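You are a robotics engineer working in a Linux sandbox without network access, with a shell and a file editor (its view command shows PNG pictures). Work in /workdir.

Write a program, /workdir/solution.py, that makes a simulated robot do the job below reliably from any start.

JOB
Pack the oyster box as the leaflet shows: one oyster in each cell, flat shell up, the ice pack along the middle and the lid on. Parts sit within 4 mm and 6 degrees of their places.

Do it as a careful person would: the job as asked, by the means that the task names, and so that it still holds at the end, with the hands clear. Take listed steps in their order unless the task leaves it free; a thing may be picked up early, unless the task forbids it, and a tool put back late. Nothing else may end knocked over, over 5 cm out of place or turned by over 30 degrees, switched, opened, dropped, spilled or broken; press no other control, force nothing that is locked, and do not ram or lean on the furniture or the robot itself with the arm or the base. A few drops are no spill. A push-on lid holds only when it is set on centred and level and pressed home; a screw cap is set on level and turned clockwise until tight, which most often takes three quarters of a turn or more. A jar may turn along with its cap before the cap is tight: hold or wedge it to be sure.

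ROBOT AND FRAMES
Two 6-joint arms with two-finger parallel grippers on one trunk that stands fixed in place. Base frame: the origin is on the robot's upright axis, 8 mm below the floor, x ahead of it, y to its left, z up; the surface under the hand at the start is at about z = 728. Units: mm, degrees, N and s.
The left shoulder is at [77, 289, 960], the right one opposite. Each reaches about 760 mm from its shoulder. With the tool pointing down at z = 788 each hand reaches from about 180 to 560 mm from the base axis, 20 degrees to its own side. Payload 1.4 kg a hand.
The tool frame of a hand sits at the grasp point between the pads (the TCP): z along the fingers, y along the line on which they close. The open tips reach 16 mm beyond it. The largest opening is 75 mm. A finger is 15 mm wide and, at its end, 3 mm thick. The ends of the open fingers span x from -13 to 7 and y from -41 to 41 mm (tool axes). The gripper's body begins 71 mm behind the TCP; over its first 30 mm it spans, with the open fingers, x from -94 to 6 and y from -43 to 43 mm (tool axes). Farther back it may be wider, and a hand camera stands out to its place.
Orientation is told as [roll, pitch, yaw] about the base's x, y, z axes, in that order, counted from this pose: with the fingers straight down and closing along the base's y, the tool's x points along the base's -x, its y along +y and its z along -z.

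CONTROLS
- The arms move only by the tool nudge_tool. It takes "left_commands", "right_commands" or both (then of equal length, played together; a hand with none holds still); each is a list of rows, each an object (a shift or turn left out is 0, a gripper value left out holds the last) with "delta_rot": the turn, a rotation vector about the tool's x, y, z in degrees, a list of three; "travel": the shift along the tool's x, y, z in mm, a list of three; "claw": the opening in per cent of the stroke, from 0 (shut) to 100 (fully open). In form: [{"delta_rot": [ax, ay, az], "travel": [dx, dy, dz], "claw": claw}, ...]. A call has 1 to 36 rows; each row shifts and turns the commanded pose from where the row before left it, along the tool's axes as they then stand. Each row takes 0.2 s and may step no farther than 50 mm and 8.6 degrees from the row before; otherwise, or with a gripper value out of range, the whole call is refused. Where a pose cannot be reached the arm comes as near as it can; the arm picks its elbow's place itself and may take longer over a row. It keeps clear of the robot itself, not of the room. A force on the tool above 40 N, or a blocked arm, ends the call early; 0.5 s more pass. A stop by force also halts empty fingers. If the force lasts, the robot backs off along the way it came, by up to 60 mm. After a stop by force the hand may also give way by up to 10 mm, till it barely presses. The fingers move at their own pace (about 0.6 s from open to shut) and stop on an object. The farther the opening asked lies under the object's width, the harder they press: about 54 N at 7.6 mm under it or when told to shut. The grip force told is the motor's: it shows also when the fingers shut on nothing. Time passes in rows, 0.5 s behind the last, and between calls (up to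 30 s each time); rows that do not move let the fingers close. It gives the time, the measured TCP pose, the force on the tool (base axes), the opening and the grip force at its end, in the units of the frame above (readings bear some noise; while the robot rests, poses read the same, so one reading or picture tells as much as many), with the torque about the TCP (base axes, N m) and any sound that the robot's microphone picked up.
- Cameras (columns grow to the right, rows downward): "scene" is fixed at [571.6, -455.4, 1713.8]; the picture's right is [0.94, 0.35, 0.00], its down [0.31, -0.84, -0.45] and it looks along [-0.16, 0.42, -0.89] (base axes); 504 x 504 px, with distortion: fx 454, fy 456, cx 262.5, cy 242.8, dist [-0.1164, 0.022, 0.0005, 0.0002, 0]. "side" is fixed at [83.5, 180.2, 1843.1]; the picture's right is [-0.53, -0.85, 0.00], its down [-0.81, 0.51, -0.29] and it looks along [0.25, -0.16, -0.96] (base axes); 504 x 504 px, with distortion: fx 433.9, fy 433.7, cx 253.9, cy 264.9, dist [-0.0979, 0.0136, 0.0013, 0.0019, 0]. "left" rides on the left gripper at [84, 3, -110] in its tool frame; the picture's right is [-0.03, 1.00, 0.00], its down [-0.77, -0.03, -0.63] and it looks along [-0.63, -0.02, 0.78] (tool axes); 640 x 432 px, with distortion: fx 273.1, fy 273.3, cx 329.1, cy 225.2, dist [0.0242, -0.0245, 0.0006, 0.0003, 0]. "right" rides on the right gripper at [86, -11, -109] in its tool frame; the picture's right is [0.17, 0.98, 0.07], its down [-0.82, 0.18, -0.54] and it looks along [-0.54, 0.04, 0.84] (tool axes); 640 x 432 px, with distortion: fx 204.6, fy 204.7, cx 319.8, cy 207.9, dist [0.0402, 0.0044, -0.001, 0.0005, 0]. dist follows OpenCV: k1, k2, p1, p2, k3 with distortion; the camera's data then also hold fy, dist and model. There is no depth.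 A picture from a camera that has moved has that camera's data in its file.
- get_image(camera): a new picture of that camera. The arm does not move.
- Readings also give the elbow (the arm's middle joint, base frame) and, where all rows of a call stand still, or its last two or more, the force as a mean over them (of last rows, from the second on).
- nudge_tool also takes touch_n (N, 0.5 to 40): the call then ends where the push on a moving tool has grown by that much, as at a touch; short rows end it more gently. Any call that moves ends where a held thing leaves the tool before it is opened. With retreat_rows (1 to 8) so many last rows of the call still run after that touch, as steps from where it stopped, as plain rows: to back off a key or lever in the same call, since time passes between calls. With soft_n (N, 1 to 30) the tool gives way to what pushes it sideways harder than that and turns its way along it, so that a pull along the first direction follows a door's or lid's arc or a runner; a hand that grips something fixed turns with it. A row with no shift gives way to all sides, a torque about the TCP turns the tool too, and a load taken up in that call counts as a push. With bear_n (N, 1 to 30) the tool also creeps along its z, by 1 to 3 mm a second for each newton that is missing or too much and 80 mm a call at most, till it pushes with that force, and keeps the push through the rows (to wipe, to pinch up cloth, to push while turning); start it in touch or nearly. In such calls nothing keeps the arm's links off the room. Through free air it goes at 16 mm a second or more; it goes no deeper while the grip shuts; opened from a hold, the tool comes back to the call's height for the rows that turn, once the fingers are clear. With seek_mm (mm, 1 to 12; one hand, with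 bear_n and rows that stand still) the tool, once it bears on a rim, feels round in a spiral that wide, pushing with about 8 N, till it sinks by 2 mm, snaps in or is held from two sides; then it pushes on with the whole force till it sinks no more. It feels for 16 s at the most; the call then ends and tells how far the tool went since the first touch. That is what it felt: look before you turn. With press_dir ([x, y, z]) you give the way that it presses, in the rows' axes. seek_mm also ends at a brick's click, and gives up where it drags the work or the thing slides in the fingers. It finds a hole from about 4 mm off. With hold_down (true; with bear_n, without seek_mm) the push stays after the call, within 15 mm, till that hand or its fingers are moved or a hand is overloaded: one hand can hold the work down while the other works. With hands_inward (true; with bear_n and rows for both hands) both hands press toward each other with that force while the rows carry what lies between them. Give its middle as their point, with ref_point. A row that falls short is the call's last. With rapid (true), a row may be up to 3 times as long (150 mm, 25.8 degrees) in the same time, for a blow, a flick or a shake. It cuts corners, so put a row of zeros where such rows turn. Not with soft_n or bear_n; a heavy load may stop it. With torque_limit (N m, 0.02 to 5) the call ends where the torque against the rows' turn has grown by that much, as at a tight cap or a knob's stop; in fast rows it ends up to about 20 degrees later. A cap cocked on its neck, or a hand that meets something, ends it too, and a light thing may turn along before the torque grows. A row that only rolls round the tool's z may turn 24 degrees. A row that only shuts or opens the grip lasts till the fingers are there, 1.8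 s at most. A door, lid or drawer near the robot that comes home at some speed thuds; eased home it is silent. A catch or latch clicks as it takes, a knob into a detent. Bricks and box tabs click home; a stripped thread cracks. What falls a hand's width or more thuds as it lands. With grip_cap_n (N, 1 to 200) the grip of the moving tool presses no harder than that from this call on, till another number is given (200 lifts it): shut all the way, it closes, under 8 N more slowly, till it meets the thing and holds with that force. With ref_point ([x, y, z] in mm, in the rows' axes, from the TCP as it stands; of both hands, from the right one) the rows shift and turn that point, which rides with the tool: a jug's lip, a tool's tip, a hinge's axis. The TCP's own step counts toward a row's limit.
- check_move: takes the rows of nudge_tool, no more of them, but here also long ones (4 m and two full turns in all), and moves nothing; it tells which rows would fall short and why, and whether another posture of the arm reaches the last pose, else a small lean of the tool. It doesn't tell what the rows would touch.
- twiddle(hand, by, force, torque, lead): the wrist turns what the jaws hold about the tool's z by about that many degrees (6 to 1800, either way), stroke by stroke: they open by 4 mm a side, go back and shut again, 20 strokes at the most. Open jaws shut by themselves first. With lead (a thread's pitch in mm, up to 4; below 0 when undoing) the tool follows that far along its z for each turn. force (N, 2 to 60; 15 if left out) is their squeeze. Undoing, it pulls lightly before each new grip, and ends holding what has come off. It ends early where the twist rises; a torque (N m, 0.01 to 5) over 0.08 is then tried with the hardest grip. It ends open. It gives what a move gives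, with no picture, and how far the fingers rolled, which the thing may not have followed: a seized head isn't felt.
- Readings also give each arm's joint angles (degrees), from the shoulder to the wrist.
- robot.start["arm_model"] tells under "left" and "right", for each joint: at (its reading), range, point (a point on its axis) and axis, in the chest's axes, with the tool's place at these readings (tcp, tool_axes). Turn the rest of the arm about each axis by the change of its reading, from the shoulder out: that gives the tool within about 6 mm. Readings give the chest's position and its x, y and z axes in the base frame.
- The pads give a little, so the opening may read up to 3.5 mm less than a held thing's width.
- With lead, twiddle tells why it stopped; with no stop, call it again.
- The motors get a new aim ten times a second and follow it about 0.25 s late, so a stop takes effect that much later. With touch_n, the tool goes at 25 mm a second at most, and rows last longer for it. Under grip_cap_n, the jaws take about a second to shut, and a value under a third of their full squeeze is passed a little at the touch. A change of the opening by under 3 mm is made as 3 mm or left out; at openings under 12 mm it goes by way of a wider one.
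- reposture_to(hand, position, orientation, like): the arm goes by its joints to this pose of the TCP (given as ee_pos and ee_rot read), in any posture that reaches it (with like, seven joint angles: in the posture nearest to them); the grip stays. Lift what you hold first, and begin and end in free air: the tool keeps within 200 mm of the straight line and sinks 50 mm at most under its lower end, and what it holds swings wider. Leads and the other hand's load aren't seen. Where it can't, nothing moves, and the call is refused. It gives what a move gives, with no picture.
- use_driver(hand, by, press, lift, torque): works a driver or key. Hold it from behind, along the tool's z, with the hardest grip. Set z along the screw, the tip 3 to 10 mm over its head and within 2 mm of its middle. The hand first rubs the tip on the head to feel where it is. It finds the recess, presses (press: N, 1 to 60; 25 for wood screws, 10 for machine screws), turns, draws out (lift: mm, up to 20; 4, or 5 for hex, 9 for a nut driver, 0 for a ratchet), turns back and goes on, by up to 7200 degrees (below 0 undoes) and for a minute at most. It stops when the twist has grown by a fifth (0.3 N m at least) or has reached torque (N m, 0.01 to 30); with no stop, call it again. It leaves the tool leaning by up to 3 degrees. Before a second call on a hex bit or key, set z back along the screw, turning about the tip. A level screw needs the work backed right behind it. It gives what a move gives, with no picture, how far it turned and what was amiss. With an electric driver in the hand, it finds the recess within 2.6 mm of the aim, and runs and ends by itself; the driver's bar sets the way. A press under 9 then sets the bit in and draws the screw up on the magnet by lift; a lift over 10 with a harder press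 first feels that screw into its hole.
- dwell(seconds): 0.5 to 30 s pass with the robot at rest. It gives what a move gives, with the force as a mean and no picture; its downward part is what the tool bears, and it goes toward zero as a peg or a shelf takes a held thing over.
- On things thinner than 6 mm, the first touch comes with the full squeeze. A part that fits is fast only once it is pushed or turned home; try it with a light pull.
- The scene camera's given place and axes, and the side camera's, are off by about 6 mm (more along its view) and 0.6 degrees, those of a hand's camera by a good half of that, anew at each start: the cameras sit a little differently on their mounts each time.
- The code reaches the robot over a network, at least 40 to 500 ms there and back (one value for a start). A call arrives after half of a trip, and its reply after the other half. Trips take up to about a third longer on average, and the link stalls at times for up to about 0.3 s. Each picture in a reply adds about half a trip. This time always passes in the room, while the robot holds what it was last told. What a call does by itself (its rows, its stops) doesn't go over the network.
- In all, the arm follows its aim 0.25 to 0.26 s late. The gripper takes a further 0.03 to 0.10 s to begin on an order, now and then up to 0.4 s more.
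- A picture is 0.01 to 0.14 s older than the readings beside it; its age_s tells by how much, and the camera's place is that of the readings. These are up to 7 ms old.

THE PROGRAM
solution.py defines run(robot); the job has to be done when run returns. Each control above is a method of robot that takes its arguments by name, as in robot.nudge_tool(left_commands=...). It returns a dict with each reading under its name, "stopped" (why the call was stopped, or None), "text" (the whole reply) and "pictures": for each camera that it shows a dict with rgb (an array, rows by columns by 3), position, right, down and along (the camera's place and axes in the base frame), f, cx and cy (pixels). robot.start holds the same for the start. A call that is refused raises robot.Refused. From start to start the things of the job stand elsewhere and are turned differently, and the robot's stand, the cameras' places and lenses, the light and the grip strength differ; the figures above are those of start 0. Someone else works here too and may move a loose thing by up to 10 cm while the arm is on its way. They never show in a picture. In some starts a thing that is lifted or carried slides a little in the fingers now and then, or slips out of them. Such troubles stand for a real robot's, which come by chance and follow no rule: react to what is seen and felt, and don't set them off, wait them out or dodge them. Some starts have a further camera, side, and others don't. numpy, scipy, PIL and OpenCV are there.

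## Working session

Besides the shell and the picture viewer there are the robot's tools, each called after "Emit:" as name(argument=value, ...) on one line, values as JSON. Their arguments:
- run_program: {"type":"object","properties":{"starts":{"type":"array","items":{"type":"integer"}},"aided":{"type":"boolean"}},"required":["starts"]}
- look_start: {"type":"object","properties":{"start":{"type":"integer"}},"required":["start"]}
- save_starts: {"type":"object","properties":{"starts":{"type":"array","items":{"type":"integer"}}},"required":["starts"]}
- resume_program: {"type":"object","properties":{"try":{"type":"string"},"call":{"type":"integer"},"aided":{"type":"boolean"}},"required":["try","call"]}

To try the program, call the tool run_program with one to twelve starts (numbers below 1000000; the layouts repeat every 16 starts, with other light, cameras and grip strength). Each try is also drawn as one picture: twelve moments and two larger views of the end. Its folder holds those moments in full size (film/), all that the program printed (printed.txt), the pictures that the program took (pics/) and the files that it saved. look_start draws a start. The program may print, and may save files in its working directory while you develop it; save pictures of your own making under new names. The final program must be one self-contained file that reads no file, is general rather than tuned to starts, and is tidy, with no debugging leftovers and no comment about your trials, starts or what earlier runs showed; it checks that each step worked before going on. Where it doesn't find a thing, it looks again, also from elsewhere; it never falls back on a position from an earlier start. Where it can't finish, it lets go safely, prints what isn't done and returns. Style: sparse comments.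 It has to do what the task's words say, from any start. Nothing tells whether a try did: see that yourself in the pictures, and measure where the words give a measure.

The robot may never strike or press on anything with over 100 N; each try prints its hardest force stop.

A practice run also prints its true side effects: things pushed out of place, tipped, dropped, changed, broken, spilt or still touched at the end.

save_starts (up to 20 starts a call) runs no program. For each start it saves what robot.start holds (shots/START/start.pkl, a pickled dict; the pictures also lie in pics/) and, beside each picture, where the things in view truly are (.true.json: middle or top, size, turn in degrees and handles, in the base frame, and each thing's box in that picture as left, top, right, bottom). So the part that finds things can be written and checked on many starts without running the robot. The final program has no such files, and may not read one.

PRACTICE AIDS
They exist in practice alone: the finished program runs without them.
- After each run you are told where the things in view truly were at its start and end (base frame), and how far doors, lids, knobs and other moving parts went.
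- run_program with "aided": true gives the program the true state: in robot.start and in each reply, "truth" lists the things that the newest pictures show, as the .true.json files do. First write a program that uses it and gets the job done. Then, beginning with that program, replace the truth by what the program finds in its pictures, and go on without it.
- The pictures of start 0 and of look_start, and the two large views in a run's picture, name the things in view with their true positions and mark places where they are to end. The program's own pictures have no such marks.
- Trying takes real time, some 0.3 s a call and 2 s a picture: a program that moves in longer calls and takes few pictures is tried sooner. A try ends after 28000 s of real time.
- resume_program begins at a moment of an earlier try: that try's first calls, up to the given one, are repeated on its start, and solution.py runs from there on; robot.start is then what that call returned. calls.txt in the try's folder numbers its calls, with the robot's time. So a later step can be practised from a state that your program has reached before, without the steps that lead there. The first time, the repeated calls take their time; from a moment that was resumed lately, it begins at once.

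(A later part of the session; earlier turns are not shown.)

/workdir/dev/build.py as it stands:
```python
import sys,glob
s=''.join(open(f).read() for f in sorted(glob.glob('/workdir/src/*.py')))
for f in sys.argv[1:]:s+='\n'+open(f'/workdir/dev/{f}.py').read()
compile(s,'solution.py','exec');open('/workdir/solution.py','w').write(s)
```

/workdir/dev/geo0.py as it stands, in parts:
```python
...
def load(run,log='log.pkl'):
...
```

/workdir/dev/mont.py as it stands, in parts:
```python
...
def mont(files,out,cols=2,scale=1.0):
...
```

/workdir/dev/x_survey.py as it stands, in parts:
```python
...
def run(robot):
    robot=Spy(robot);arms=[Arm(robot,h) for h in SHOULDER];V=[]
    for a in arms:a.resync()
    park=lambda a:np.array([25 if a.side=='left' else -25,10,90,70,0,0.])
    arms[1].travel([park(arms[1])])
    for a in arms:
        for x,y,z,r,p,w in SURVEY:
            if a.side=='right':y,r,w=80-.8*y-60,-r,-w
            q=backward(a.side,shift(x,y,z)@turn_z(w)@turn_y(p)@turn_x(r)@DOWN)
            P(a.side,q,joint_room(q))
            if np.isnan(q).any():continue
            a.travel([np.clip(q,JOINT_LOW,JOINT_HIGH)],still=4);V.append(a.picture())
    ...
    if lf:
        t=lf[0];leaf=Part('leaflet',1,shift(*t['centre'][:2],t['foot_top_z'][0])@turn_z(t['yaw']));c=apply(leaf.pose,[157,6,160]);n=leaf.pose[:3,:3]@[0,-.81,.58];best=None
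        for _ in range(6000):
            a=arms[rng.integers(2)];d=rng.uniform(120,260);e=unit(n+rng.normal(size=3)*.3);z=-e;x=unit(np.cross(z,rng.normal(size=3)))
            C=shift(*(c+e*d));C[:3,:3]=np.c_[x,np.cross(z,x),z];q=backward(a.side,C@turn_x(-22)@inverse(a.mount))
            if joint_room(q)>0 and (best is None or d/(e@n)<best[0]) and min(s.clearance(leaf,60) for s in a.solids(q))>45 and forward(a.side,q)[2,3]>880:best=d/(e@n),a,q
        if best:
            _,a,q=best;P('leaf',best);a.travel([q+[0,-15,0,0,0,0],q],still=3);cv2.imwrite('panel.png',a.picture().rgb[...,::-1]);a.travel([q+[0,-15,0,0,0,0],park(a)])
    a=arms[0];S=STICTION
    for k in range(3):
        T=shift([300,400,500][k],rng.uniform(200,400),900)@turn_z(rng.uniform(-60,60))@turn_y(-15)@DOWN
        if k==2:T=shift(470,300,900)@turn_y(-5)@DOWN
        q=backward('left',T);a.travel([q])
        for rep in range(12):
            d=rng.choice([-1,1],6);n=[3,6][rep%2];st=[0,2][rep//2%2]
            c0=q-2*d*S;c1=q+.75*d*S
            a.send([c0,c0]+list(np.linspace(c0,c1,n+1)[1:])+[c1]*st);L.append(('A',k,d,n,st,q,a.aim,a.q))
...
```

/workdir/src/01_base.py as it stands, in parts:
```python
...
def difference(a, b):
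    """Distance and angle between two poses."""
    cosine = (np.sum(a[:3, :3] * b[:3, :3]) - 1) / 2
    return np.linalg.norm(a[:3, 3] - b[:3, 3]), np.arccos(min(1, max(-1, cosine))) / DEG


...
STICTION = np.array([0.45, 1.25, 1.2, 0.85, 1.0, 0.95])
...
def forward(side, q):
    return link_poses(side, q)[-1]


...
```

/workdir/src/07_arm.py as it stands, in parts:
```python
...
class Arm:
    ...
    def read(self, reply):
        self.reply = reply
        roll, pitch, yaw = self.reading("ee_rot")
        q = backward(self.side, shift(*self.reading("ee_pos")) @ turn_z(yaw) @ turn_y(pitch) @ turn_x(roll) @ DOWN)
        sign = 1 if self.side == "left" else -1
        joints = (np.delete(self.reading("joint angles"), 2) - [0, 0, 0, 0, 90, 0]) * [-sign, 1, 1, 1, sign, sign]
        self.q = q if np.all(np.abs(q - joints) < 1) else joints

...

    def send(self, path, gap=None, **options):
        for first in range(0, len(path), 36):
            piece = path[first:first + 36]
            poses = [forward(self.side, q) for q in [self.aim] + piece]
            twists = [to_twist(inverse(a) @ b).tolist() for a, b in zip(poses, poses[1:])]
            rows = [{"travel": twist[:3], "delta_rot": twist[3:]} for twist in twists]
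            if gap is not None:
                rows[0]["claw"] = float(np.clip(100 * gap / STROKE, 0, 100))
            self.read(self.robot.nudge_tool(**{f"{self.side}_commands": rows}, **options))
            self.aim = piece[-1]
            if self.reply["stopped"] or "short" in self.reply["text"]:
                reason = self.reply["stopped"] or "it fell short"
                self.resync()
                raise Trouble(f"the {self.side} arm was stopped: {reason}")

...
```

Emit:
run_program(starts=[24,25,26,27,28,29,30,31], aided=true)

```text
start 24: the program crashed; ended at 156 s after 72 calls; force stops 0; side effects: none; picture: runs/008_start24/film.png
truly, at the start (base frame, mm): oyster box middle [367.0, 100.0, 744.0], turned 11.0 degrees; long divider middle [460.0, 364.0, 738.0], turned -83.0 degrees; short divider middle [492.0, 383.0, 738.0], turned 96.0 degrees; short divider middle [525.0, 387.0, 738.0], turned 96.0 degrees; cupped oyster middle [443.0, -87.0, 734.0], turned -125.0 degrees; cupped oyster middle [427.0, -189.0, 734.0], turned -68.0 degrees; cupped oyster middle [469.0, -256.0, 734.0], turned -50.0 degrees; cupped oyster middle [324.0, -105.0, 734.0], turned -51.0 degrees; cupped oyster middle [322.0, -185.0, 734.0], turned 103.0 degrees; cupped oyster middle [321.0, -298.0, 734.0], turned 84.0 degrees; ice pack middle [556.0, -108.0, 720.0], turned -78.0 degrees; box lid middle [286.0, 390.0, 725.0], turned -83.0 degrees; ice pan middle [387.0, -194.0, 721.0], turned -82.0 degrees
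truly, at the end (base frame, mm): oyster box middle [367.0, 100.0, 744.0], turned 11.0 degrees; long divider middle [460.0, 364.0, 738.0], turned -83.0 degrees; short divider middle [492.0, 383.0, 738.0], turned 96.0 degrees; short divider middle [525.0, 387.0, 738.0], turned 96.0 degrees; cupped oyster middle [443.0, -87.0, 734.0], turned -125.0 degrees; cupped oyster middle [427.0, -189.0, 734.0], turned -68.0 degrees; cupped oyster middle [469.0, -256.0, 734.0], turned -50.0 degrees; cupped oyster middle [324.0, -105.0, 734.0], turned -51.0 degrees; cupped oyster middle [322.0, -185.0, 734.0], turned 103.0 degrees; cupped oyster middle [321.0, -298.0, 734.0], turned 84.0 degrees; ice pack middle [556.0, -108.0, 720.0], turned -78.0 degrees; box lid middle [286.0, 390.0, 725.0], turned -83.0 degrees; divider block middle [492.0, 383.0, 721.0], turned -84.0 degrees; ice pan middle [387.0, -194.0, 721.0], turned -82.0 degrees; leaflet middle [713.0, 130.0, 836.0], turned -90.0 degrees
Traceback (most recent call last):
  File "solution.py", line 690, in run
    a.send([c0,c0]+list(np.linspace(c0,c1,5)[1:]));P('hover',to_twist(shift(*T[:3,3]*-1)@forward('left',a.q)@inverse(T)@shift(*T[:3,3])),a.aim-a.q,q1-q)
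    ~~~~~~^^^^^^^^^^^^^^^^^^^^^^^^^^^^^^^^^^^^^^^^
  File "solution.py", line 586, in send
    self.read(self.robot.nudge_tool(**{f"{self.side}_commands": rows}, **options))
              ~~~~~~~~~~~~~~~~~~~~~^^^^^^^^^^^^^^^^^^^^^^^^^^^^^^^^^^^^^^^^^^^^^^
  File "solution.py", line 646, in call
    t = _time.time(); r = getattr(s.r, name)(**k); s.n += 1; s.t = r.get('time_s', s.t)
                          ~~~~~~~~~~~~~~~~~~^^^^^
Refused: row 1 steps farther than a row can; nothing moved

start 25: the program crashed; ended at 169 s after 75 calls; force stops 0; side effects: none; picture: runs/008_start25/film.png
truly, at the start (base frame, mm): oyster box middle [326.0, 128.0, 745.0], turned -178.0 degrees; long divider middle [408.0, 474.0, 739.0], turned -68.0 degrees; short divider middle [440.0, 487.0, 739.0], turned 112.0 degrees; short divider middle [472.0, 500.0, 739.0], turned 112.0 degrees; cupped oyster middle [358.0, -93.0, 734.0], turned 72.0 degrees; cupped oyster middle [355.0, -183.0, 734.0], turned 14.0 degrees; cupped oyster middle [362.0, -269.0, 734.0], turned -97.0 degrees; cupped oyster middle [218.0, -121.0, 734.0], turned -101.0 degrees; cupped oyster middle [197.0, -209.0, 734.0], turned 110.0 degrees; cupped oyster middle [210.0, -290.0, 734.0], turned 77.0 degrees; ice pack middle [470.0, -206.0, 721.0], turned -93.0 degrees; box lid middle [252.0, 387.0, 727.0], turned -84.0 degrees; ice pan middle [279.0, -191.0, 721.0], turned -90.0 degrees; leaflet middle [617.0, 122.0, 836.0], turned -89.0 degrees; divider block middle [440.0, 487.0, 722.0], turned -68.0 degrees
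truly, at the end (base frame, mm): oyster box middle [326.0, 128.0, 745.0], turned -178.0 degrees; long divider middle [408.0, 474.0, 739.0], turned -68.0 degrees; short divider middle [440.0, 487.0, 739.0], turned 112.0 degrees; short divider middle [472.0, 500.0, 739.0], turned 112.0 degrees; cupped oyster middle [358.0, -93.0, 734.0], turned 72.0 degrees; cupped oyster middle [355.0, -183.0, 734.0], turned 14.0 degrees; cupped oyster middle [362.0, -269.0, 734.0], turned -97.0 degrees; cupped oyster middle [218.0, -121.0, 734.0], turned -101.0 degrees; cupped oyster middle [197.0, -209.0, 734.0], turned 110.0 degrees; cupped oyster middle [210.0, -290.0, 734.0], turned 77.0 degrees; ice pack middle [470.0, -206.0, 721.0], turned -93.0 degrees; box lid middle [252.0, 387.0, 727.0], turned -84.0 degrees; divider block middle [440.0, 487.0, 722.0], turned -68.0 degrees; leaflet middle [617.0, 122.0, 836.0], turned -89.0 degrees; ice pan middle [279.0, -191.0, 721.0], turned -90.0 degrees; yellow gift tin middle [299.0, -729.0, 723.0], turned -56.0 degrees
Traceback (most recent call last):
  File "solution.py", line 690, in run
    a.send([c0,c0]+list(np.linspace(c0,c1,5)[1:]));P('hover',to_twist(shift(*T[:3,3]*-1)@forward('left',a.q)@inverse(T)@shift(*T[:3,3])),a.aim-a.q,q1-q)
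    ~~~~~~^^^^^^^^^^^^^^^^^^^^^^^^^^^^^^^^^^^^^^^^
  File "solution.py", line 586, in send
    self.read(self.robot.nudge_tool(**{f"{self.side}_commands": rows}, **options))
              ~~~~~~~~~~~~~~~~~~~~~^^^^^^^^^^^^^^^^^^^^^^^^^^^^^^^^^^^^^^^^^^^^^^
  File "solution.py", line 646, in call
    t = _time.time(); r = getattr(s.r, name)(**k); s.n += 1; s.t = r.get('time_s', s.t)
                          ~~~~~~~~~~~~~~~~~~^^^^^
Refused: row 1 steps farther than a row can; nothing moved

start 26: the program crashed; ended at 156 s after 65 calls; force stops 0; side effects: none; picture: runs/008_start26/film.png
truly, at the start (base frame, mm): oyster box middle [491.0, 54.0, 754.0], turned -15.0 degrees; long divider middle [625.0, 291.0, 748.0], turned -102.0 degrees; short divider middle [658.0, 284.0, 748.0], turned 78.0 degrees; short divider middle [691.0, 277.0, 748.0], turned 78.0 degrees; cupped oyster middle [416.0, -187.0, 744.0], turned 61.0 degrees; cupped oyster middle [407.0, -262.0, 744.0], turned 115.0 degrees; cupped oyster middle [355.0, -337.0, 744.0], turned 20.0 degrees; cupped oyster middle [307.0, -143.0, 744.0], turned -141.0 degrees; cupped oyster middle [309.0, -219.0, 744.0], turned -132.0 degrees; cupped oyster middle [273.0, -315.0, 744.0], turned -88.0 degrees; ice pack middle [567.0, -232.0, 731.0], turned -120.0 degrees; box lid middle [476.0, 427.0, 736.0], turned -110.0 degrees; ice pan middle [348.0, -236.0, 731.0], turned -108.0 degrees; divider block middle [658.0, 284.0, 732.0], turned -102.0 degrees
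truly, at the end (base frame, mm): oyster box middle [491.0, 54.0, 754.0], turned -15.0 degrees; long divider middle [625.0, 291.0, 748.0], turned -102.0 degrees; short divider middle [658.0, 284.0, 748.0], turned 78.0 degrees; short divider middle [691.0, 277.0, 748.0], turned 78.0 degrees; cupped oyster middle [416.0, -187.0, 744.0], turned 61.0 degrees; cupped oyster middle [407.0, -262.0, 744.0], turned 115.0 degrees; cupped oyster middle [355.0, -337.0, 744.0], turned 20.0 degrees; cupped oyster middle [307.0, -143.0, 744.0], turned -141.0 degrees; cupped oyster middle [309.0, -219.0, 744.0], turned -132.0 degrees; cupped oyster middle [273.0, -315.0, 744.0], turned -88.0 degrees; ice pack middle [567.0, -232.0, 731.0], turned -120.0 degrees; box lid middle [476.0, 427.0, 736.0], turned -110.0 degrees; ice pan middle [348.0, -236.0, 731.0], turned -108.0 degrees; divider block middle [658.0, 284.0, 732.0], turned -102.0 degrees
Traceback (most recent call last):
  File "solution.py", line 687, in run
    a.send([c0,c0]+list(np.linspace(c0,c1,n+1)[1:])+[c1]*st);L.append(('A',k,d,n,st,q,a.aim,a.q))
    ~~~~~~^^^^^^^^^^^^^^^^^^^^^^^^^^^^^^^^^^^^^^^^^^^^^^^^^^
  File "solution.py", line 586, in send
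    self.read(self.robot.nudge_tool(**{f"{self.side}_commands": rows}, **options))
              ~~~~~~~~~~~~~~~~~~~~~^^^^^^^^^^^^^^^^^^^^^^^^^^^^^^^^^^^^^^^^^^^^^^
  File "solution.py", line 646, in call
    t = _time.time(); r = getattr(s.r, name)(**k); s.n += 1; s.t = r.get('time_s', s.t)
                          ~~~~~~~~~~~~~~~~~~^^^^^
Refused: row 1 steps farther than a row can; nothing moved

start 27: the program crashed; ended at 139 s after 72 calls; force stops 0; side effects: none; picture: runs/008_start27/film.png
truly, at the start (base frame, mm): oyster box middle [489.0, 73.0, 764.0], turned -83.0 degrees; long divider middle [700.0, 356.0, 757.0], turned -102.0 degrees; short divider middle [736.0, 349.0, 757.0], turned 78.0 degrees; short divider middle [772.0, 341.0, 757.0], turned 78.0 degrees; cupped oyster middle [511.0, -173.0, 752.0], turned -99.0 degrees; cupped oyster middle [498.0, -276.0, 752.0], turned 0.0 degrees; cupped oyster middle [469.0, -352.0, 752.0], turned -146.0 degrees; cupped oyster middle [408.0, -156.0, 752.0], turned -70.0 degrees; cupped oyster middle [398.0, -246.0, 752.0], turned 7.0 degrees; cupped oyster middle [364.0, -328.0, 752.0], turned 85.0 degrees; ice pack middle [646.0, -218.0, 738.0], turned -108.0 degrees; box lid middle [555.0, 378.0, 744.0], turned -106.0 degrees; ice pan middle [436.0, -261.0, 738.0], turned -105.0 degrees
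truly, at the end (base frame, mm): oyster box middle [489.0, 73.0, 764.0], turned -83.0 degrees; long divider middle [700.0, 356.0, 757.0], turned -102.0 degrees; short divider middle [736.0, 349.0, 757.0], turned 78.0 degrees; short divider middle [772.0, 341.0, 757.0], turned 78.0 degrees; cupped oyster middle [511.0, -173.0, 752.0], turned -99.0 degrees; cupped oyster middle [498.0, -276.0, 752.0], turned 0.0 degrees; cupped oyster middle [469.0, -352.0, 752.0], turned -146.0 degrees; cupped oyster middle [408.0, -156.0, 752.0], turned -70.0 degrees; cupped oyster middle [398.0, -246.0, 752.0], turned 7.0 degrees; cupped oyster middle [364.0, -328.0, 752.0], turned 85.0 degrees; ice pack middle [646.0, -218.0, 738.0], turned -108.0 degrees; box lid middle [555.0, 378.0, 744.0], turned -106.0 degrees; ice pan middle [436.0, -261.0, 738.0], turned -105.0 degrees; yellow gift tin middle [337.0, -804.0, 740.0], turned -39.0 degrees
Traceback (most recent call last):
  File "solution.py", line 690, in run
    a.send([c0,c0]+list(np.linspace(c0,c1,5)[1:]));P('hover',to_twist(shift(*T[:3,3]*-1)@forward('left',a.q)@inverse(T)@shift(*T[:3,3])),a.aim-a.q,q1-q)
    ~~~~~~^^^^^^^^^^^^^^^^^^^^^^^^^^^^^^^^^^^^^^^^
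  File "solution.py", line 586, in send
    self.read(self.robot.nudge_tool(**{f"{self.side}_commands": rows}, **options))
              ~~~~~~~~~~~~~~~~~~~~~^^^^^^^^^^^^^^^^^^^^^^^^^^^^^^^^^^^^^^^^^^^^^^
  File "solution.py", line 646, in call
    t = _time.time(); r = getattr(s.r, name)(**k); s.n += 1; s.t = r.get('time_s', s.t)
                          ~~~~~~~~~~~~~~~~~~^^^^^
Refused: row 1 steps farther than a row can; nothing moved

start 28: the program crashed; ended at 162 s after 72 calls; force stops 0; side effects: none; picture: runs/008_start28/film.png
truly, at the start (base frame, mm): oyster box middle [350.0, 246.0, 762.0], turned -88.0 degrees; long divider middle [460.0, 588.0, 756.0], turned -107.0 degrees; short divider middle [501.0, 582.0, 756.0], turned 67.0 degrees; short divider middle [533.0, 569.0, 756.0], turned 67.0 degrees; cupped oyster middle [432.0, -9.0, 752.0], turned 88.0 degrees; cupped oyster middle [470.0, -76.0, 752.0], turned 141.0 degrees; cupped oyster middle [471.0, -174.0, 752.0], turned -100.0 degrees; cupped oyster middle [341.0, -42.0, 752.0], turned -119.0 degrees; cupped oyster middle [348.0, -135.0, 752.0], turned 66.0 degrees; cupped oyster middle [356.0, -211.0, 752.0], turned -156.0 degrees; ice pack middle [621.0, -183.0, 738.0], turned 88.0 degrees; box lid middle [235.0, 552.0, 743.0], turned -87.0 degrees; ice pan middle [402.0, -105.0, 738.0], turned -83.0 degrees; divider block middle [501.0, 582.0, 739.0], turned -113.0 degrees
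truly, at the end (base frame, mm): oyster box middle [350.0, 246.0, 762.0], turned -88.0 degrees; long divider middle [460.0, 588.0, 756.0], turned -107.0 degrees; short divider middle [501.0, 582.0, 756.0], turned 67.0 degrees; short divider middle [533.0, 569.0, 756.0], turned 67.0 degrees; cupped oyster middle [432.0, -9.0, 752.0], turned 88.0 degrees; cupped oyster middle [470.0, -76.0, 752.0], turned 141.0 degrees; cupped oyster middle [471.0, -174.0, 752.0], turned -100.0 degrees; cupped oyster middle [341.0, -42.0, 752.0], turned -119.0 degrees; cupped oyster middle [348.0, -135.0, 752.0], turned 66.0 degrees; cupped oyster middle [356.0, -211.0, 752.0], turned -156.0 degrees; ice pack middle [621.0, -183.0, 738.0], turned 88.0 degrees; box lid middle [235.0, 552.0, 743.0], turned -87.0 degrees; divider block middle [501.0, 582.0, 739.0], turned -113.0 degrees; leaflet middle [669.0, 216.0, 853.0], turned -76.0 degrees; yellow gift tin middle [491.0, -710.0, 740.0], turned 67.0 degrees; ice pan middle [402.0, -105.0, 738.0], turned -83.0 degrees
Traceback (most recent call last):
  File "solution.py", line 690, in run
    a.send([c0,c0]+list(np.linspace(c0,c1,5)[1:]));P('hover',to_twist(shift(*T[:3,3]*-1)@forward('left',a.q)@inverse(T)@shift(*T[:3,3])),a.aim-a.q,q1-q)
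    ~~~~~~^^^^^^^^^^^^^^^^^^^^^^^^^^^^^^^^^^^^^^^^
  File "solution.py", line 586, in send
    self.read(self.robot.nudge_tool(**{f"{self.side}_commands": rows}, **options))
              ~~~~~~~~~~~~~~~~~~~~~^^^^^^^^^^^^^^^^^^^^^^^^^^^^^^^^^^^^^^^^^^^^^^
  File "solution.py", line 646, in call
    t = _time.time(); r = getattr(s.r, name)(**k); s.n += 1; s.t = r.get('time_s', s.t)
                          ~~~~~~~~~~~~~~~~~~^^^^^
Refused: row 1 steps farther than a row can; nothing moved

start 29: the program crashed; ended at 157 s after 76 calls; force stops 0; side effects: none; picture: runs/008_start29/film.png
truly, at the start (base frame, mm): oyster box middle [306.0, 250.0, 754.0], turned 8.0 degrees; long divider middle [317.0, 570.0, 740.0], turned -80.0 degrees; short divider middle [371.0, 572.0, 748.0], turned 103.0 degrees; short divider middle [405.0, 580.0, 748.0], turned 103.0 degrees; cupped oyster middle [399.0, -18.0, 743.0], turned -68.0 degrees; cupped oyster middle [440.0, -67.0, 743.0], turned 129.0 degrees; cupped oyster middle [471.0, -123.0, 743.0], turned -57.0 degrees; cupped oyster middle [309.0, -21.0, 743.0], turned -107.0 degrees; cupped oyster middle [342.0, -105.0, 743.0], turned 27.0 degrees; cupped oyster middle [350.0, -201.0, 743.0], turned 99.0 degrees; ice pack middle [565.0, -28.0, 730.0], turned 95.0 degrees; box lid middle [171.0, 579.0, 735.0], turned -81.0 degrees; ice pan middle [385.0, -90.0, 730.0], turned -68.0 degrees; divider block middle [371.0, 572.0, 731.0], turned -77.0 degrees; leaflet middle [668.0, 237.0, 845.0], turned -72.0 degrees
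truly, at the end (base frame, mm): oyster box middle [306.0, 250.0, 754.0], turned 8.0 degrees; long divider middle [317.0, 570.0, 740.0], turned -80.0 degrees; short divider middle [371.0, 572.0, 748.0], turned 103.0 degrees; short divider middle [405.0, 580.0, 748.0], turned 103.0 degrees; cupped oyster middle [399.0, -18.0, 743.0], turned -68.0 degrees; cupped oyster middle [440.0, -67.0, 743.0], turned 129.0 degrees; cupped oyster middle [471.0, -123.0, 743.0], turned -57.0 degrees; cupped oyster middle [309.0, -21.0, 743.0], turned -107.0 degrees; cupped oyster middle [342.0, -105.0, 743.0], turned 27.0 degrees; cupped oyster middle [350.0, -201.0, 743.0], turned 99.0 degrees; ice pack middle [565.0, -28.0, 730.0], turned 95.0 degrees; box lid middle [171.0, 579.0, 735.0], turned -81.0 degrees; divider block middle [371.0, 572.0, 731.0], turned -77.0 degrees; leaflet middle [668.0, 237.0, 845.0], turned -72.0 degrees; ice pan middle [385.0, -90.0, 730.0], turned -68.0 degrees; yellow gift tin middle [571.0, -703.0, 732.0], turned 33.0 degrees
Traceback (most recent call last):
  File "solution.py", line 690, in run
    a.send([c0,c0]+list(np.linspace(c0,c1,5)[1:]));P('hover',to_twist(shift(*T[:3,3]*-1)@forward('left',a.q)@inverse(T)@shift(*T[:3,3])),a.aim-a.q,q1-q)
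    ~~~~~~^^^^^^^^^^^^^^^^^^^^^^^^^^^^^^^^^^^^^^^^
  File "solution.py", line 586, in send
    self.read(self.robot.nudge_tool(**{f"{self.side}_commands": rows}, **options))
              ~~~~~~~~~~~~~~~~~~~~~^^^^^^^^^^^^^^^^^^^^^^^^^^^^^^^^^^^^^^^^^^^^^^
  File "solution.py", line 646, in call
    t = _time.time(); r = getattr(s.r, name)(**k); s.n += 1; s.t = r.get('time_s', s.t)
                          ~~~~~~~~~~~~~~~~~~^^^^^
Refused: row 1 steps farther than a row can; nothing moved

start 30: the program crashed; ended at 149 s after 60 calls; force stops 0; side effects: none; picture: runs/008_start30/film.png
truly, at the start (base frame, mm): oyster box middle [450.0, 105.0, 758.0], turned -139.0 degrees; long divider middle [599.0, 390.0, 751.0], turned -103.0 degrees; short divider middle [635.0, 381.0, 751.0], turned 77.0 degrees; short divider middle [671.0, 373.0, 751.0], turned 77.0 degrees; cupped oyster middle [392.0, -157.0, 746.0], turned 75.0 degrees; cupped oyster middle [377.0, -224.0, 746.0], turned 123.0 degrees; cupped oyster middle [357.0, -314.0, 746.0], turned 86.0 degrees; cupped oyster middle [299.0, -109.0, 746.0], turned 39.0 degrees; cupped oyster middle [280.0, -188.0, 746.0], turned 33.0 degrees; cupped oyster middle [258.0, -267.0, 746.0], turned 27.0 degrees; ice pack middle [575.0, -222.0, 732.0], turned 168.0 degrees; box lid middle [451.0, 437.0, 738.0], turned -99.0 degrees; ice pan middle [322.0, -206.0, 732.0], turned -108.0 degrees; divider block middle [635.0, 381.0, 733.0], turned -103.0 degrees; leaflet middle [763.0, 64.0, 847.0], turned -107.0 degrees
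truly, at the end (base frame, mm): oyster box middle [450.0, 105.0, 758.0], turned -139.0 degrees; long divider middle [599.0, 390.0, 751.0], turned -103.0 degrees; short divider middle [635.0, 381.0, 751.0], turned 77.0 degrees; short divider middle [671.0, 373.0, 751.0], turned 77.0 degrees; cupped oyster middle [392.0, -157.0, 746.0], turned 75.0 degrees; cupped oyster middle [377.0, -224.0, 746.0], turned 123.0 degrees; cupped oyster middle [357.0, -314.0, 746.0], turned 86.0 degrees; cupped oyster middle [299.0, -109.0, 746.0], turned 39.0 degrees; cupped oyster middle [280.0, -188.0, 746.0], turned 33.0 degrees; cupped oyster middle [258.0, -267.0, 746.0], turned 27.0 degrees; ice pack middle [575.0, -222.0, 732.0], turned 168.0 degrees; box lid middle [451.0, 437.0, 738.0], turned -99.0 degrees; ice pan middle [322.0, -206.0, 732.0], turned -108.0 degrees; divider block middle [635.0, 381.0, 733.0], turned -103.0 degrees; yellow gift tin middle [218.0, -757.0, 733.0], turned -15.0 degrees
Traceback (most recent call last):
  File "solution.py", line 687, in run
    a.send([c0,c0]+list(np.linspace(c0,c1,n+1)[1:])+[c1]*st);L.append(('A',k,d,n,st,q,a.aim,a.q))
    ~~~~~~^^^^^^^^^^^^^^^^^^^^^^^^^^^^^^^^^^^^^^^^^^^^^^^^^^
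  File "solution.py", line 586, in send
    self.read(self.robot.nudge_tool(**{f"{self.side}_commands": rows}, **options))
              ~~~~~~~~~~~~~~~~~~~~~^^^^^^^^^^^^^^^^^^^^^^^^^^^^^^^^^^^^^^^^^^^^^^
  File "solution.py", line 646, in call
    t = _time.time(); r = getattr(s.r, name)(**k); s.n += 1; s.t = r.get('time_s', s.t)
                          ~~~~~~~~~~~~~~~~~~^^^^^
Refused: row 1 steps farther than a row can; nothing moved

start 31: the program crashed; ended at 151 s after 75 calls; force stops 0; side effects: none; picture: runs/008_start31/film.png
truly, at the start (base frame, mm): oyster box middle [329.0, 238.0, 746.0], turned -168.0 degrees; long divider middle [387.0, 578.0, 740.0], turned -102.0 degrees; short divider middle [425.0, 559.0, 740.0], turned 83.0 degrees; short divider middle [458.0, 555.0, 740.0], turned 83.0 degrees; cupped oyster middle [371.0, 43.0, 736.0], turned -156.0 degrees; cupped oyster middle [394.0, -47.0, 736.0], turned 27.0 degrees; cupped oyster middle [413.0, -163.0, 736.0], turned -143.0 degrees; cupped oyster middle [287.0, 10.0, 736.0], turned -42.0 degrees; cupped oyster middle [291.0, -82.0, 736.0], turned 6.0 degrees; cupped oyster middle [320.0, -149.0, 736.0], turned -72.0 degrees; ice pack middle [631.0, -110.0, 722.0], turned 2.0 degrees; box lid middle [208.0, 511.0, 728.0], turned -72.0 degrees; yellow gift tin middle [546.0, -631.0, 725.0], turned -6.0 degrees; leaflet middle [605.0, 198.0, 838.0], turned -77.0 degrees; ice pan middle [350.0, -62.0, 722.0], turned -78.0 degrees; divider block middle [425.0, 559.0, 723.0], turned -97.0 degrees
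truly, at the end (base frame, mm): oyster box middle [329.0, 238.0, 746.0], turned -168.0 degrees; long divider middle [387.0, 578.0, 740.0], turned -102.0 degrees; short divider middle [425.0, 559.0, 740.0], turned 83.0 degrees; short divider middle [458.0, 555.0, 740.0], turned 83.0 degrees; cupped oyster middle [371.0, 43.0, 736.0], turned -156.0 degrees; cupped oyster middle [394.0, -47.0, 736.0], turned 27.0 degrees; cupped oyster middle [413.0, -163.0, 736.0], turned -143.0 degrees; cupped oyster middle [287.0, 10.0, 736.0], turned -42.0 degrees; cupped oyster middle [291.0, -82.0, 736.0], turned 6.0 degrees; cupped oyster middle [320.0, -149.0, 736.0], turned -72.0 degrees; ice pack middle [631.0, -110.0, 722.0], turned 2.0 degrees; box lid middle [208.0, 511.0, 728.0], turned -72.0 degrees; leaflet middle [605.0, 198.0, 838.0], turned -77.0 degrees; ice pan middle [350.0, -62.0, 722.0], turned -78.0 degrees; divider block middle [425.0, 559.0, 723.0], turned -97.0 degrees; yellow gift tin middle [546.0, -631.0, 725.0], turned -6.0 degrees
Traceback (most recent call last):
  File "solution.py", line 690, in run
    a.send([c0,c0]+list(np.linspace(c0,c1,5)[1:]));P('hover',to_twist(shift(*T[:3,3]*-1)@forward('left',a.q)@inverse(T)@shift(*T[:3,3])),a.aim-a.q,q1-q)
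    ~~~~~~^^^^^^^^^^^^^^^^^^^^^^^^^^^^^^^^^^^^^^^^
  File "solution.py", line 586, in send
    self.read(self.robot.nudge_tool(**{f"{self.side}_commands": rows}, **options))
              ~~~~~~~~~~~~~~~~~~~~~^^^^^^^^^^^^^^^^^^^^^^^^^^^^^^^^^^^^^^^^^^^^^^
  File "solution.py", line 646, in call
    t = _time.time(); r = getattr(s.r, name)(**k); s.n += 1; s.t = r.get('time_s', s.t)
                          ~~~~~~~~~~~~~~~~~~^^^^^
Refused: row 1 steps farther than a row can; nothing moved
```

```bash
cd /workdir; python3 - <<'E'
s=open('src/07_arm.py').read()
s=s.replace('''    def send(self, path, gap=None, **options):
        for first''','''    def fine_steps(self, a, b):
        distance, angle = difference(forward(self.side, a), forward(self.side, b))
        return [b] if distance < 48 and angle < 8.4 else self.fine_steps(a, (a + b) / 2) + self.fine_steps((a + b) / 2, b)

    def send(self, path, gap=None, **options):
        path = [q for a, b in zip([self.aim, *path], path) for q in self.fine_steps(a, b)]
        for first''')
open('src/07_arm.py','w').write(s)
s=open('dev/x_survey.py').read()
t=s[s.index('def run'):s.index('    for a in arms:\n        for x,y')]+"    rng=np.random.default_rng(1);L=[]\n"+s[s.index('    a=arms[0];S=STICTION'):]
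open('dev/x_fric.py','w').write(t)
import glob,cv2,sys
sys.path.insert(0,'dev');from mont import mont
F=sorted(glob.glob('runs/008*/panel.png'));print(F)
mont([cv2.imread(f)[10:230,200:440] for f in F],'v/a.png',3,2)
E
python3 dev/build.py hooks x_fric
```

```text
['runs/008_start25/panel.png', 'runs/008_start29/panel.png', 'runs/008_start30/panel.png', 'runs/008_start31/panel.png']
```

View /workdir/v/a.png

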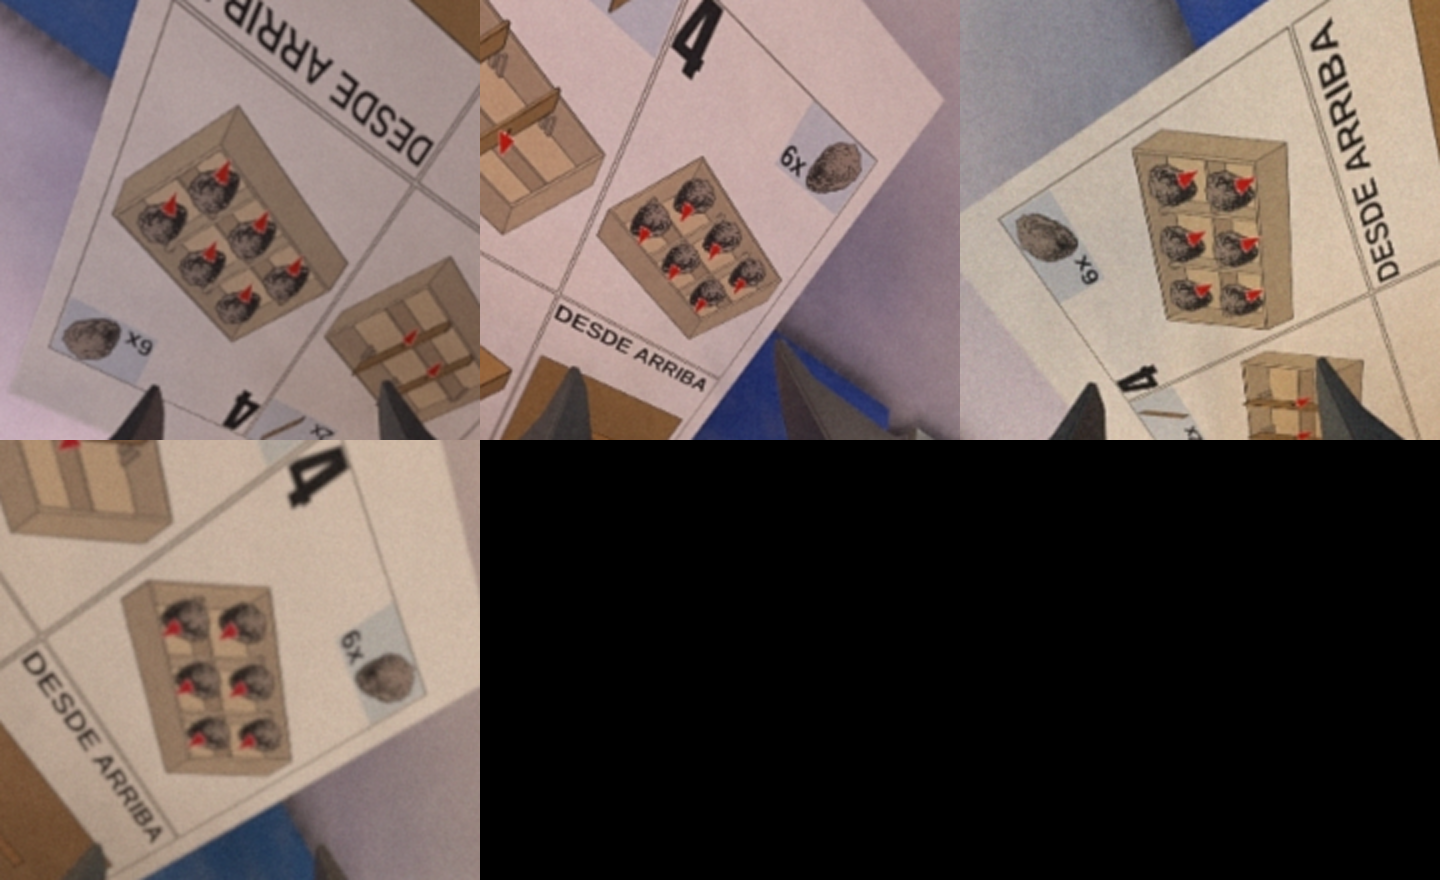

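Emit:
run_program(starts=[24,26], aided=true)

```text
start 24: the program ran to its end; ended at 146 s after 72 calls; force stops 0; side effects: none; picture: runs/009_start24/film.png
truly, at the start (base frame, mm): oyster box middle [367.0, 100.0, 744.0], turned 11.0 degrees; long divider middle [460.0, 364.0, 738.0], turned -83.0 degrees; short divider middle [492.0, 383.0, 738.0], turned 96.0 degrees; short divider middle [525.0, 387.0, 738.0], turned 96.0 degrees; cupped oyster middle [443.0, -87.0, 734.0], turned -125.0 degrees; cupped oyster middle [427.0, -189.0, 734.0], turned -68.0 degrees; cupped oyster middle [469.0, -256.0, 734.0], turned -50.0 degrees; cupped oyster middle [324.0, -105.0, 734.0], turned -51.0 degrees; cupped oyster middle [322.0, -185.0, 734.0], turned 103.0 degrees; cupped oyster middle [321.0, -298.0, 734.0], turned 84.0 degrees; ice pack middle [556.0, -108.0, 720.0], turned -78.0 degrees; box lid middle [286.0, 390.0, 725.0], turned -83.0 degrees; ice pan middle [387.0, -194.0, 721.0], turned -82.0 degrees
truly, at the end (base frame, mm): oyster box middle [367.0, 100.0, 744.0], turned 11.0 degrees; long divider middle [460.0, 364.0, 738.0], turned -83.0 degrees; short divider middle [492.0, 383.0, 738.0], turned 96.0 degrees; short divider middle [525.0, 387.0, 738.0], turned 96.0 degrees; cupped oyster middle [443.0, -87.0, 734.0], turned -125.0 degrees; cupped oyster middle [427.0, -189.0, 734.0], turned -68.0 degrees; cupped oyster middle [469.0, -256.0, 734.0], turned -50.0 degrees; cupped oyster middle [324.0, -105.0, 734.0], turned -51.0 degrees; cupped oyster middle [322.0, -185.0, 734.0], turned 103.0 degrees; cupped oyster middle [321.0, -298.0, 734.0], turned 84.0 degrees; ice pack middle [556.0, -108.0, 720.0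], turned -78.0 degrees; box lid middle [286.0, 390.0, 725.0], turned -83.0 degrees; divider block middle [492.0, 383.0, 721.0], turned -84.0 degrees; leaflet middle [713.0, 130.0, 836.0], turned -90.0 degrees; ice pan middle [387.0, -194.0, 721.0], turned -82.0 degrees

start 26: the program ran to its end; ended at 154 s after 72 calls; force stops 0; side effects: none; picture: runs/009_start26/film.png
truly, at the start (base frame, mm): oyster box middle [491.0, 54.0, 754.0], turned -15.0 degrees; long divider middle [625.0, 291.0, 748.0], turned -102.0 degrees; short divider middle [658.0, 284.0, 748.0], turned 78.0 degrees; short divider middle [691.0, 277.0, 748.0], turned 78.0 degrees; cupped oyster middle [416.0, -187.0, 744.0], turned 61.0 degrees; cupped oyster middle [407.0, -262.0, 744.0], turned 115.0 degrees; cupped oyster middle [355.0, -337.0, 744.0], turned 20.0 degrees; cupped oyster middle [307.0, -143.0, 744.0], turned -141.0 degrees; cupped oyster middle [309.0, -219.0, 744.0], turned -132.0 degrees; cupped oyster middle [273.0, -315.0, 744.0], turned -88.0 degrees; ice pack middle [567.0, -232.0, 731.0], turned -120.0 degrees; box lid middle [476.0, 427.0, 736.0], turned -110.0 degrees; ice pan middle [348.0, -236.0, 731.0], turned -108.0 degrees; divider block middle [658.0, 284.0, 732.0], turned -102.0 degrees
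truly, at the end (base frame, mm): oyster box middle [491.0, 54.0, 754.0], turned -15.0 degrees; long divider middle [625.0, 291.0, 748.0], turned -102.0 degrees; short divider middle [658.0, 284.0, 748.0], turned 78.0 degrees; short divider middle [691.0, 277.0, 748.0], turned 78.0 degrees; cupped oyster middle [416.0, -187.0, 744.0], turned 61.0 degrees; cupped oyster middle [407.0, -262.0, 744.0], turned 115.0 degrees; cupped oyster middle [355.0, -337.0, 744.0], turned 20.0 degrees; cupped oyster middle [307.0, -143.0, 744.0], turned -141.0 degrees; cupped oyster middle [309.0, -219.0, 744.0], turned -132.0 degrees; cupped oyster middle [273.0, -315.0, 744.0], turned -88.0 degrees; ice pack middle [567.0, -232.0, 731.0], turned -120.0 degrees; box lid middle [476.0, 427.0, 736.0], turned -110.0 degrees; divider block middle [658.0, 284.0, 732.0], turned -102.0 degrees; ice pan middle [348.0, -236.0, 731.0], turned -108.0 degrees; leaflet middle [834.0, 44.0, 846.0], turned -104.0 degrees
```

```bash
cd /workdir; python3 - <<'E'
import pickle,numpy as np
np.set_printoptions(precision=2,suppress=True,linewidth=200)
for s in(24,26):
    L=pickle.load(open(f'runs/009_start{s}/fric.pkl','rb'))
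    for j in range(6):
        for sg in(1,-1):
            print(s,'J',j+1,sg,' | '.join(' '.join('%.2f%s'%((l[6]-l[7])[j]*sg,'abcd'[(l[3]==6)+l[4]]) for l in sorted(L,key=lambda l:(l[4],l[3])) if l[1]==k and l[2][j]==sg) for k in range(3)))
E
cat runs/009_start24/out.txt | cut -c1-140
```

```text
24 J 1 1 0.59b 0.45c 0.29d 0.31d | 0.35a 0.34b 0.30b 0.38c 0.19c 0.25c 0.35d 0.21d 0.27d | 0.26a 0.35a 0.14b 0.26c 0.41c 0.28c
24 J 1 -1 0.47a 0.47a 0.17a 0.38b 0.31b 0.36c 0.12c 0.55d | 0.51a 0.42a 0.56b | 0.45a 0.50b 0.47b 0.45d 0.51d 0.46d
24 J 2 1 0.93a 0.84b 0.76c 0.90c 0.85c 0.74d 0.68d 0.64d | 0.91a 0.82a 0.42b 0.76c 0.66c 0.81d | 0.87a 0.92a 1.24a 1.12c 1.01c 1.25d
24 J 2 -1 0.57a 0.79a 0.82b 0.83b | 1.50a 1.45b 1.28b 1.49c 1.65d 1.52d | 2.36b 1.95b 1.91b 1.52c 1.67d 1.77d
24 J 3 1 0.57a 0.71a 0.80b 0.60d 0.64d | 0.87a 1.07a 0.81a 1.25b 0.77c 1.10d 0.98d | 1.25a 1.57b 1.02b 1.34b 0.42d 0.91d
24 J 3 -1 0.95a 1.21b 1.49b 1.15c 1.28c 1.40c 1.09d | 0.96b 1.13b 0.83c 0.49c 1.11d | 0.78a 0.97a 1.17c 1.02c 0.90c 0.99d
24 J 4 1 0.97a 0.79b 0.86b 0.84c 0.78d | 0.68a 0.59a 0.78b 0.82b 0.46b 0.51c 0.67d 0.68d 0.55d | 0.68a 0.81a 0.29b 0.47b 0.64c 0.91d
24 J 4 -1 0.95a 0.96a 0.82b 0.58c 0.65c 0.46d 0.77d | 0.95a 0.34c 0.74c | 0.97a 0.74b 0.54c 0.61c 0.51d 0.71d
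24 J 5 1 0.85a 0.87a 0.86b 0.72c 0.67d | 0.71b 0.80b 0.78b 0.55c 0.47d 0.58d | 0.85a 0.86b 0.86b 0.76b 0.55c 0.55c 0.58d 0.65d
24 J 5 -1 0.73a 0.91b 0.85b 0.70c 0.78c 0.73d 0.53d | 0.87a 1.04a 0.98a 0.78c 0.94c 0.75d | 0.94a 0.93a 0.93c 0.64d
24 J 6 1 0.57c 0.19c 0.55d 0.79d 0.47d | 0.86a 0.78b 0.89b 0.70b 0.64c 0.55d 0.62d | 0.79a 0.90a 0.69c 0.74d
24 J 6 -1 0.64a 0.77a 0.93a 0.82b 0.66b 0.49b 0.44c | 0.46a 0.84a 0.59c 0.70c 0.45d | 0.70a 0.55b 0.52b 0.58b 0.68c 0.46c 0.30d 0.54d
26 J 1 1 0.46b 0.19c 0.08d 0.53d | 0.40a 0.31b 0.00b 0.12c 0.21c 0.21c 0.44d 0.18d 0.38d | 0.33a 0.31a 0.24b 0.09c 0.29c 0.06c
26 J 1 -1 0.47a 0.40a 0.54a 0.30b 0.50b 0.28c 0.40c 0.15d | 0.56a 0.67a 0.56b | 0.53a 0.48b 0.66b 0.51d 0.53d 0.44d
26 J 2 1 0.61a 0.48b 0.80c 0.55c 0.30c 0.57d 0.69d 0.56d | 0.85a 1.04a 0.69b 0.66c 0.90c 0.74d | 1.00a 0.84a 1.04a 0.43c 1.15c 1.10d
26 J 2 -1 1.36a 0.97a 0.61b 0.84b | 1.48a 1.59b 1.59b 0.95c 1.47d 1.29d | 2.11b 2.09b 1.87b 2.03c 1.87d 1.80d
26 J 3 1 1.12a 0.64a 0.78b 0.48d 0.61d | 0.63a 1.12a 0.84a 1.01b 0.84c 0.88d 0.73d | 1.18a 1.20b 1.19b 0.93b 0.93d 0.91d
26 J 3 -1 0.89a 1.40b 0.97b 1.45c 0.92c 0.97c 1.12d | 0.90b 0.69b 1.04c 1.19c 0.81d | 0.95a 0.71a -0.15c -0.21c 1.20c 0.78d
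26 J 4 1 0.94a 0.82b 0.84b 0.87c 0.76d | 1.02a 0.75a 1.01b 0.61b 0.56b 0.59c 0.62d 0.41d 0.70d | 0.72a 0.54a 0.61b 0.54b 0.02c 0.44d
26 J 4 -1 0.80a 0.76a 0.81b 0.31c 0.76c 0.44d 0.69d | 1.19a 0.62c 0.73c | 0.93a 0.78b 0.67c 0.55c 0.62d 0.69d
26 J 5 1 1.12a 1.10a 0.85b 0.60c 0.65d | 0.73b 0.87b 0.79b 0.61c 0.59d 0.61d | 1.07a 0.85b 0.96b 0.87b 0.75c 0.78c 0.68d 0.74d
26 J 5 -1 0.80a 1.00b 0.74b 0.89c 0.72c 0.56d 0.81d | 0.90a 1.10a 0.99a 0.96c 0.68c 0.76d | 0.96a 0.83a 0.82c 0.73d
26 J 6 1 0.73c 0.44c 0.80d 0.40d 0.36d | 1.00a 0.78b 0.90b 1.06b 0.61c 0.71d 0.81d | 0.62a 0.94a 0.76c 0.62d
26 J 6 -1 0.90a 0.83a 0.60a 0.87b 0.73b 0.56b 0.82c | 0.94a 0.50a 0.45c 0.58c 0.78d | 0.52a 0.77b 0.61b 0.50b 0.37c 0.33c 0.34d 0.52d
hover [-2.5  -0.66 -0.9  -0.23  0.53  0.02] [ 0.33  0.93  0.72 -0.99  0.98  0.67] [ 0.    2.69  4.94 -7.63  0.    0.  ]
  down [-3.4  -0.16 -0.8   0.02  0.7   0.2 ] [ 0.39  0.95  0.73 -1.23  0.69  0.47]
  down [-3.7  -0.06 -1.1  -0.07  0.76  0.3 ] [ 0.3   0.92  0.68 -1.22  0.77  0.44]
  down [-3.8   0.24 -1.   -0.07  0.76  0.4 ] [ 0.23  0.94  0.68 -1.25  0.77  0.41]
  down [-4.3   0.24 -0.7  -0.07  0.76  0.4 ] [ 0.23  1.08  0.62 -1.33  0.77  0.41]
hover [-1.3  -0.26 -2.   -0.15  0.47  0.12] [ 0.29  0.63  0.71 -0.63  0.89  0.61] [ 0.    2.69  4.94 -7.63  0.    0.  ]
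  down [-0.7   0.14 -1.1   0.04  0.57  0.37] [ 0.33  0.44  1.11 -0.99  0.65  0.35]
  down [-1.5   0.24 -1.1   0.04  0.57  0.47] [ 0.31  0.6   0.96 -1.02  0.64  0.27]
  down [-2.5   0.34 -1.4   0.02  0.7   0.4 ] [ 0.27  0.66  0.84 -1.07  0.68  0.39]
  down [-1.6   0.54 -0.5   0.04  0.57  0.47] [ 0.24  0.68  1.05 -1.17  0.65  0.34]
hover [-0.9   0.33  0.1   0.14  0.47  0.04] [ 0.35  0.72  1.23 -1.21  0.61  0.68] [ 0.    2.19  4.4  -6.59  0.    0.  ]
  down [-2.    0.63 -0.1   0.22  0.54  0.24] [ 0.34  0.89  0.96 -1.15  0.51  0.5 ]
  down [-2.2   0.33 -0.6   0.3   0.6   0.24] [ 0.43  0.84  0.91 -1.09  0.42  0.42]
  down [-2.1   0.63 -0.6   0.22  0.54  0.24] [ 0.34  0.86  0.87 -1.03  0.51  0.5 ]
  down [-1.6   0.63 -0.9   0.3   0.6   0.24] [ 0.38  0.68  1.05 -1.09  0.42  0.47]
hover [-0.8  -0.37 -0.5  -0.04  0.21  0.07] [ 0.38  0.89  0.85 -0.73  0.77  0.59] [ 0.    2.19  4.4  -6.59  0.    0.  ]
  down [-1.3   0.73 -0.7   0.22  0.54  0.24] [ 0.32  0.7   1.06 -1.06  0.51  0.52]
  down [-0.6   0.63  0.    0.22  0.54  0.24] [ 0.34  0.61  1.35 -1.26  0.51  0.5 ]
  down [-0.5   0.73 -0.3   0.28  0.46  0.27] [ 0.35  0.64  1.25 -1.1   0.44  0.47]
  down [ 0.1   0.83 -1.2   0.22  0.54  0.34] [ 0.3   0.37  1.39 -1.05  0.5   0.44]
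hover [-0.8 -0.3  0.4 -0.   0.  -0.2] [ 0.39  1.15  0.64 -0.59  0.76  0.86] [ 0.    1.15  4.99 -6.14  0.    0.  ]
  down [-1.8   1.1   0.2   0.1   0.2   0.21] [ 0.22  1.18  0.53 -0.71  0.64  0.63]
  down [-1.    1.1   1.2   0.1   0.1   0.21] [ 0.22  1.13  0.85 -0.88  0.64  0.63]
  down [-1.7   0.9   1.4   0.1   0.2   0.21] [ 0.24  1.21  0.75 -0.96  0.64  0.61]
  down [-2.2   1.1   0.2   0.1   0.2   0.21] [ 0.22  1.25  0.39 -0.64  0.64  0.63]
hover [-0.8  0.2  0.   0.   0.3 -0.1] [ 0.32  0.81  1.08 -0.99  0.76  0.83] [ 0.    1.15  4.99 -6.14  0.    0.  ]
  down [-0.6   1.5   1.4   0.2  -0.1   0.32] [ 0.2   1.24  0.73 -0.67  0.54  0.55]
  down [-0.5   1.5   0.2   0.2  -0.1   0.32] [ 0.2   1.17  0.57 -0.44  0.54  0.55]
  down [-0.7   1.5  -0.7   0.2  -0.1   0.32] [ 0.2   1.16  0.37 -0.23  0.54  0.55]
  down [-0.4   1.5   0.3   0.2  -0.1   0.32] [ 0.2   1.15  0.62 -0.47  0.54  0.55]
```

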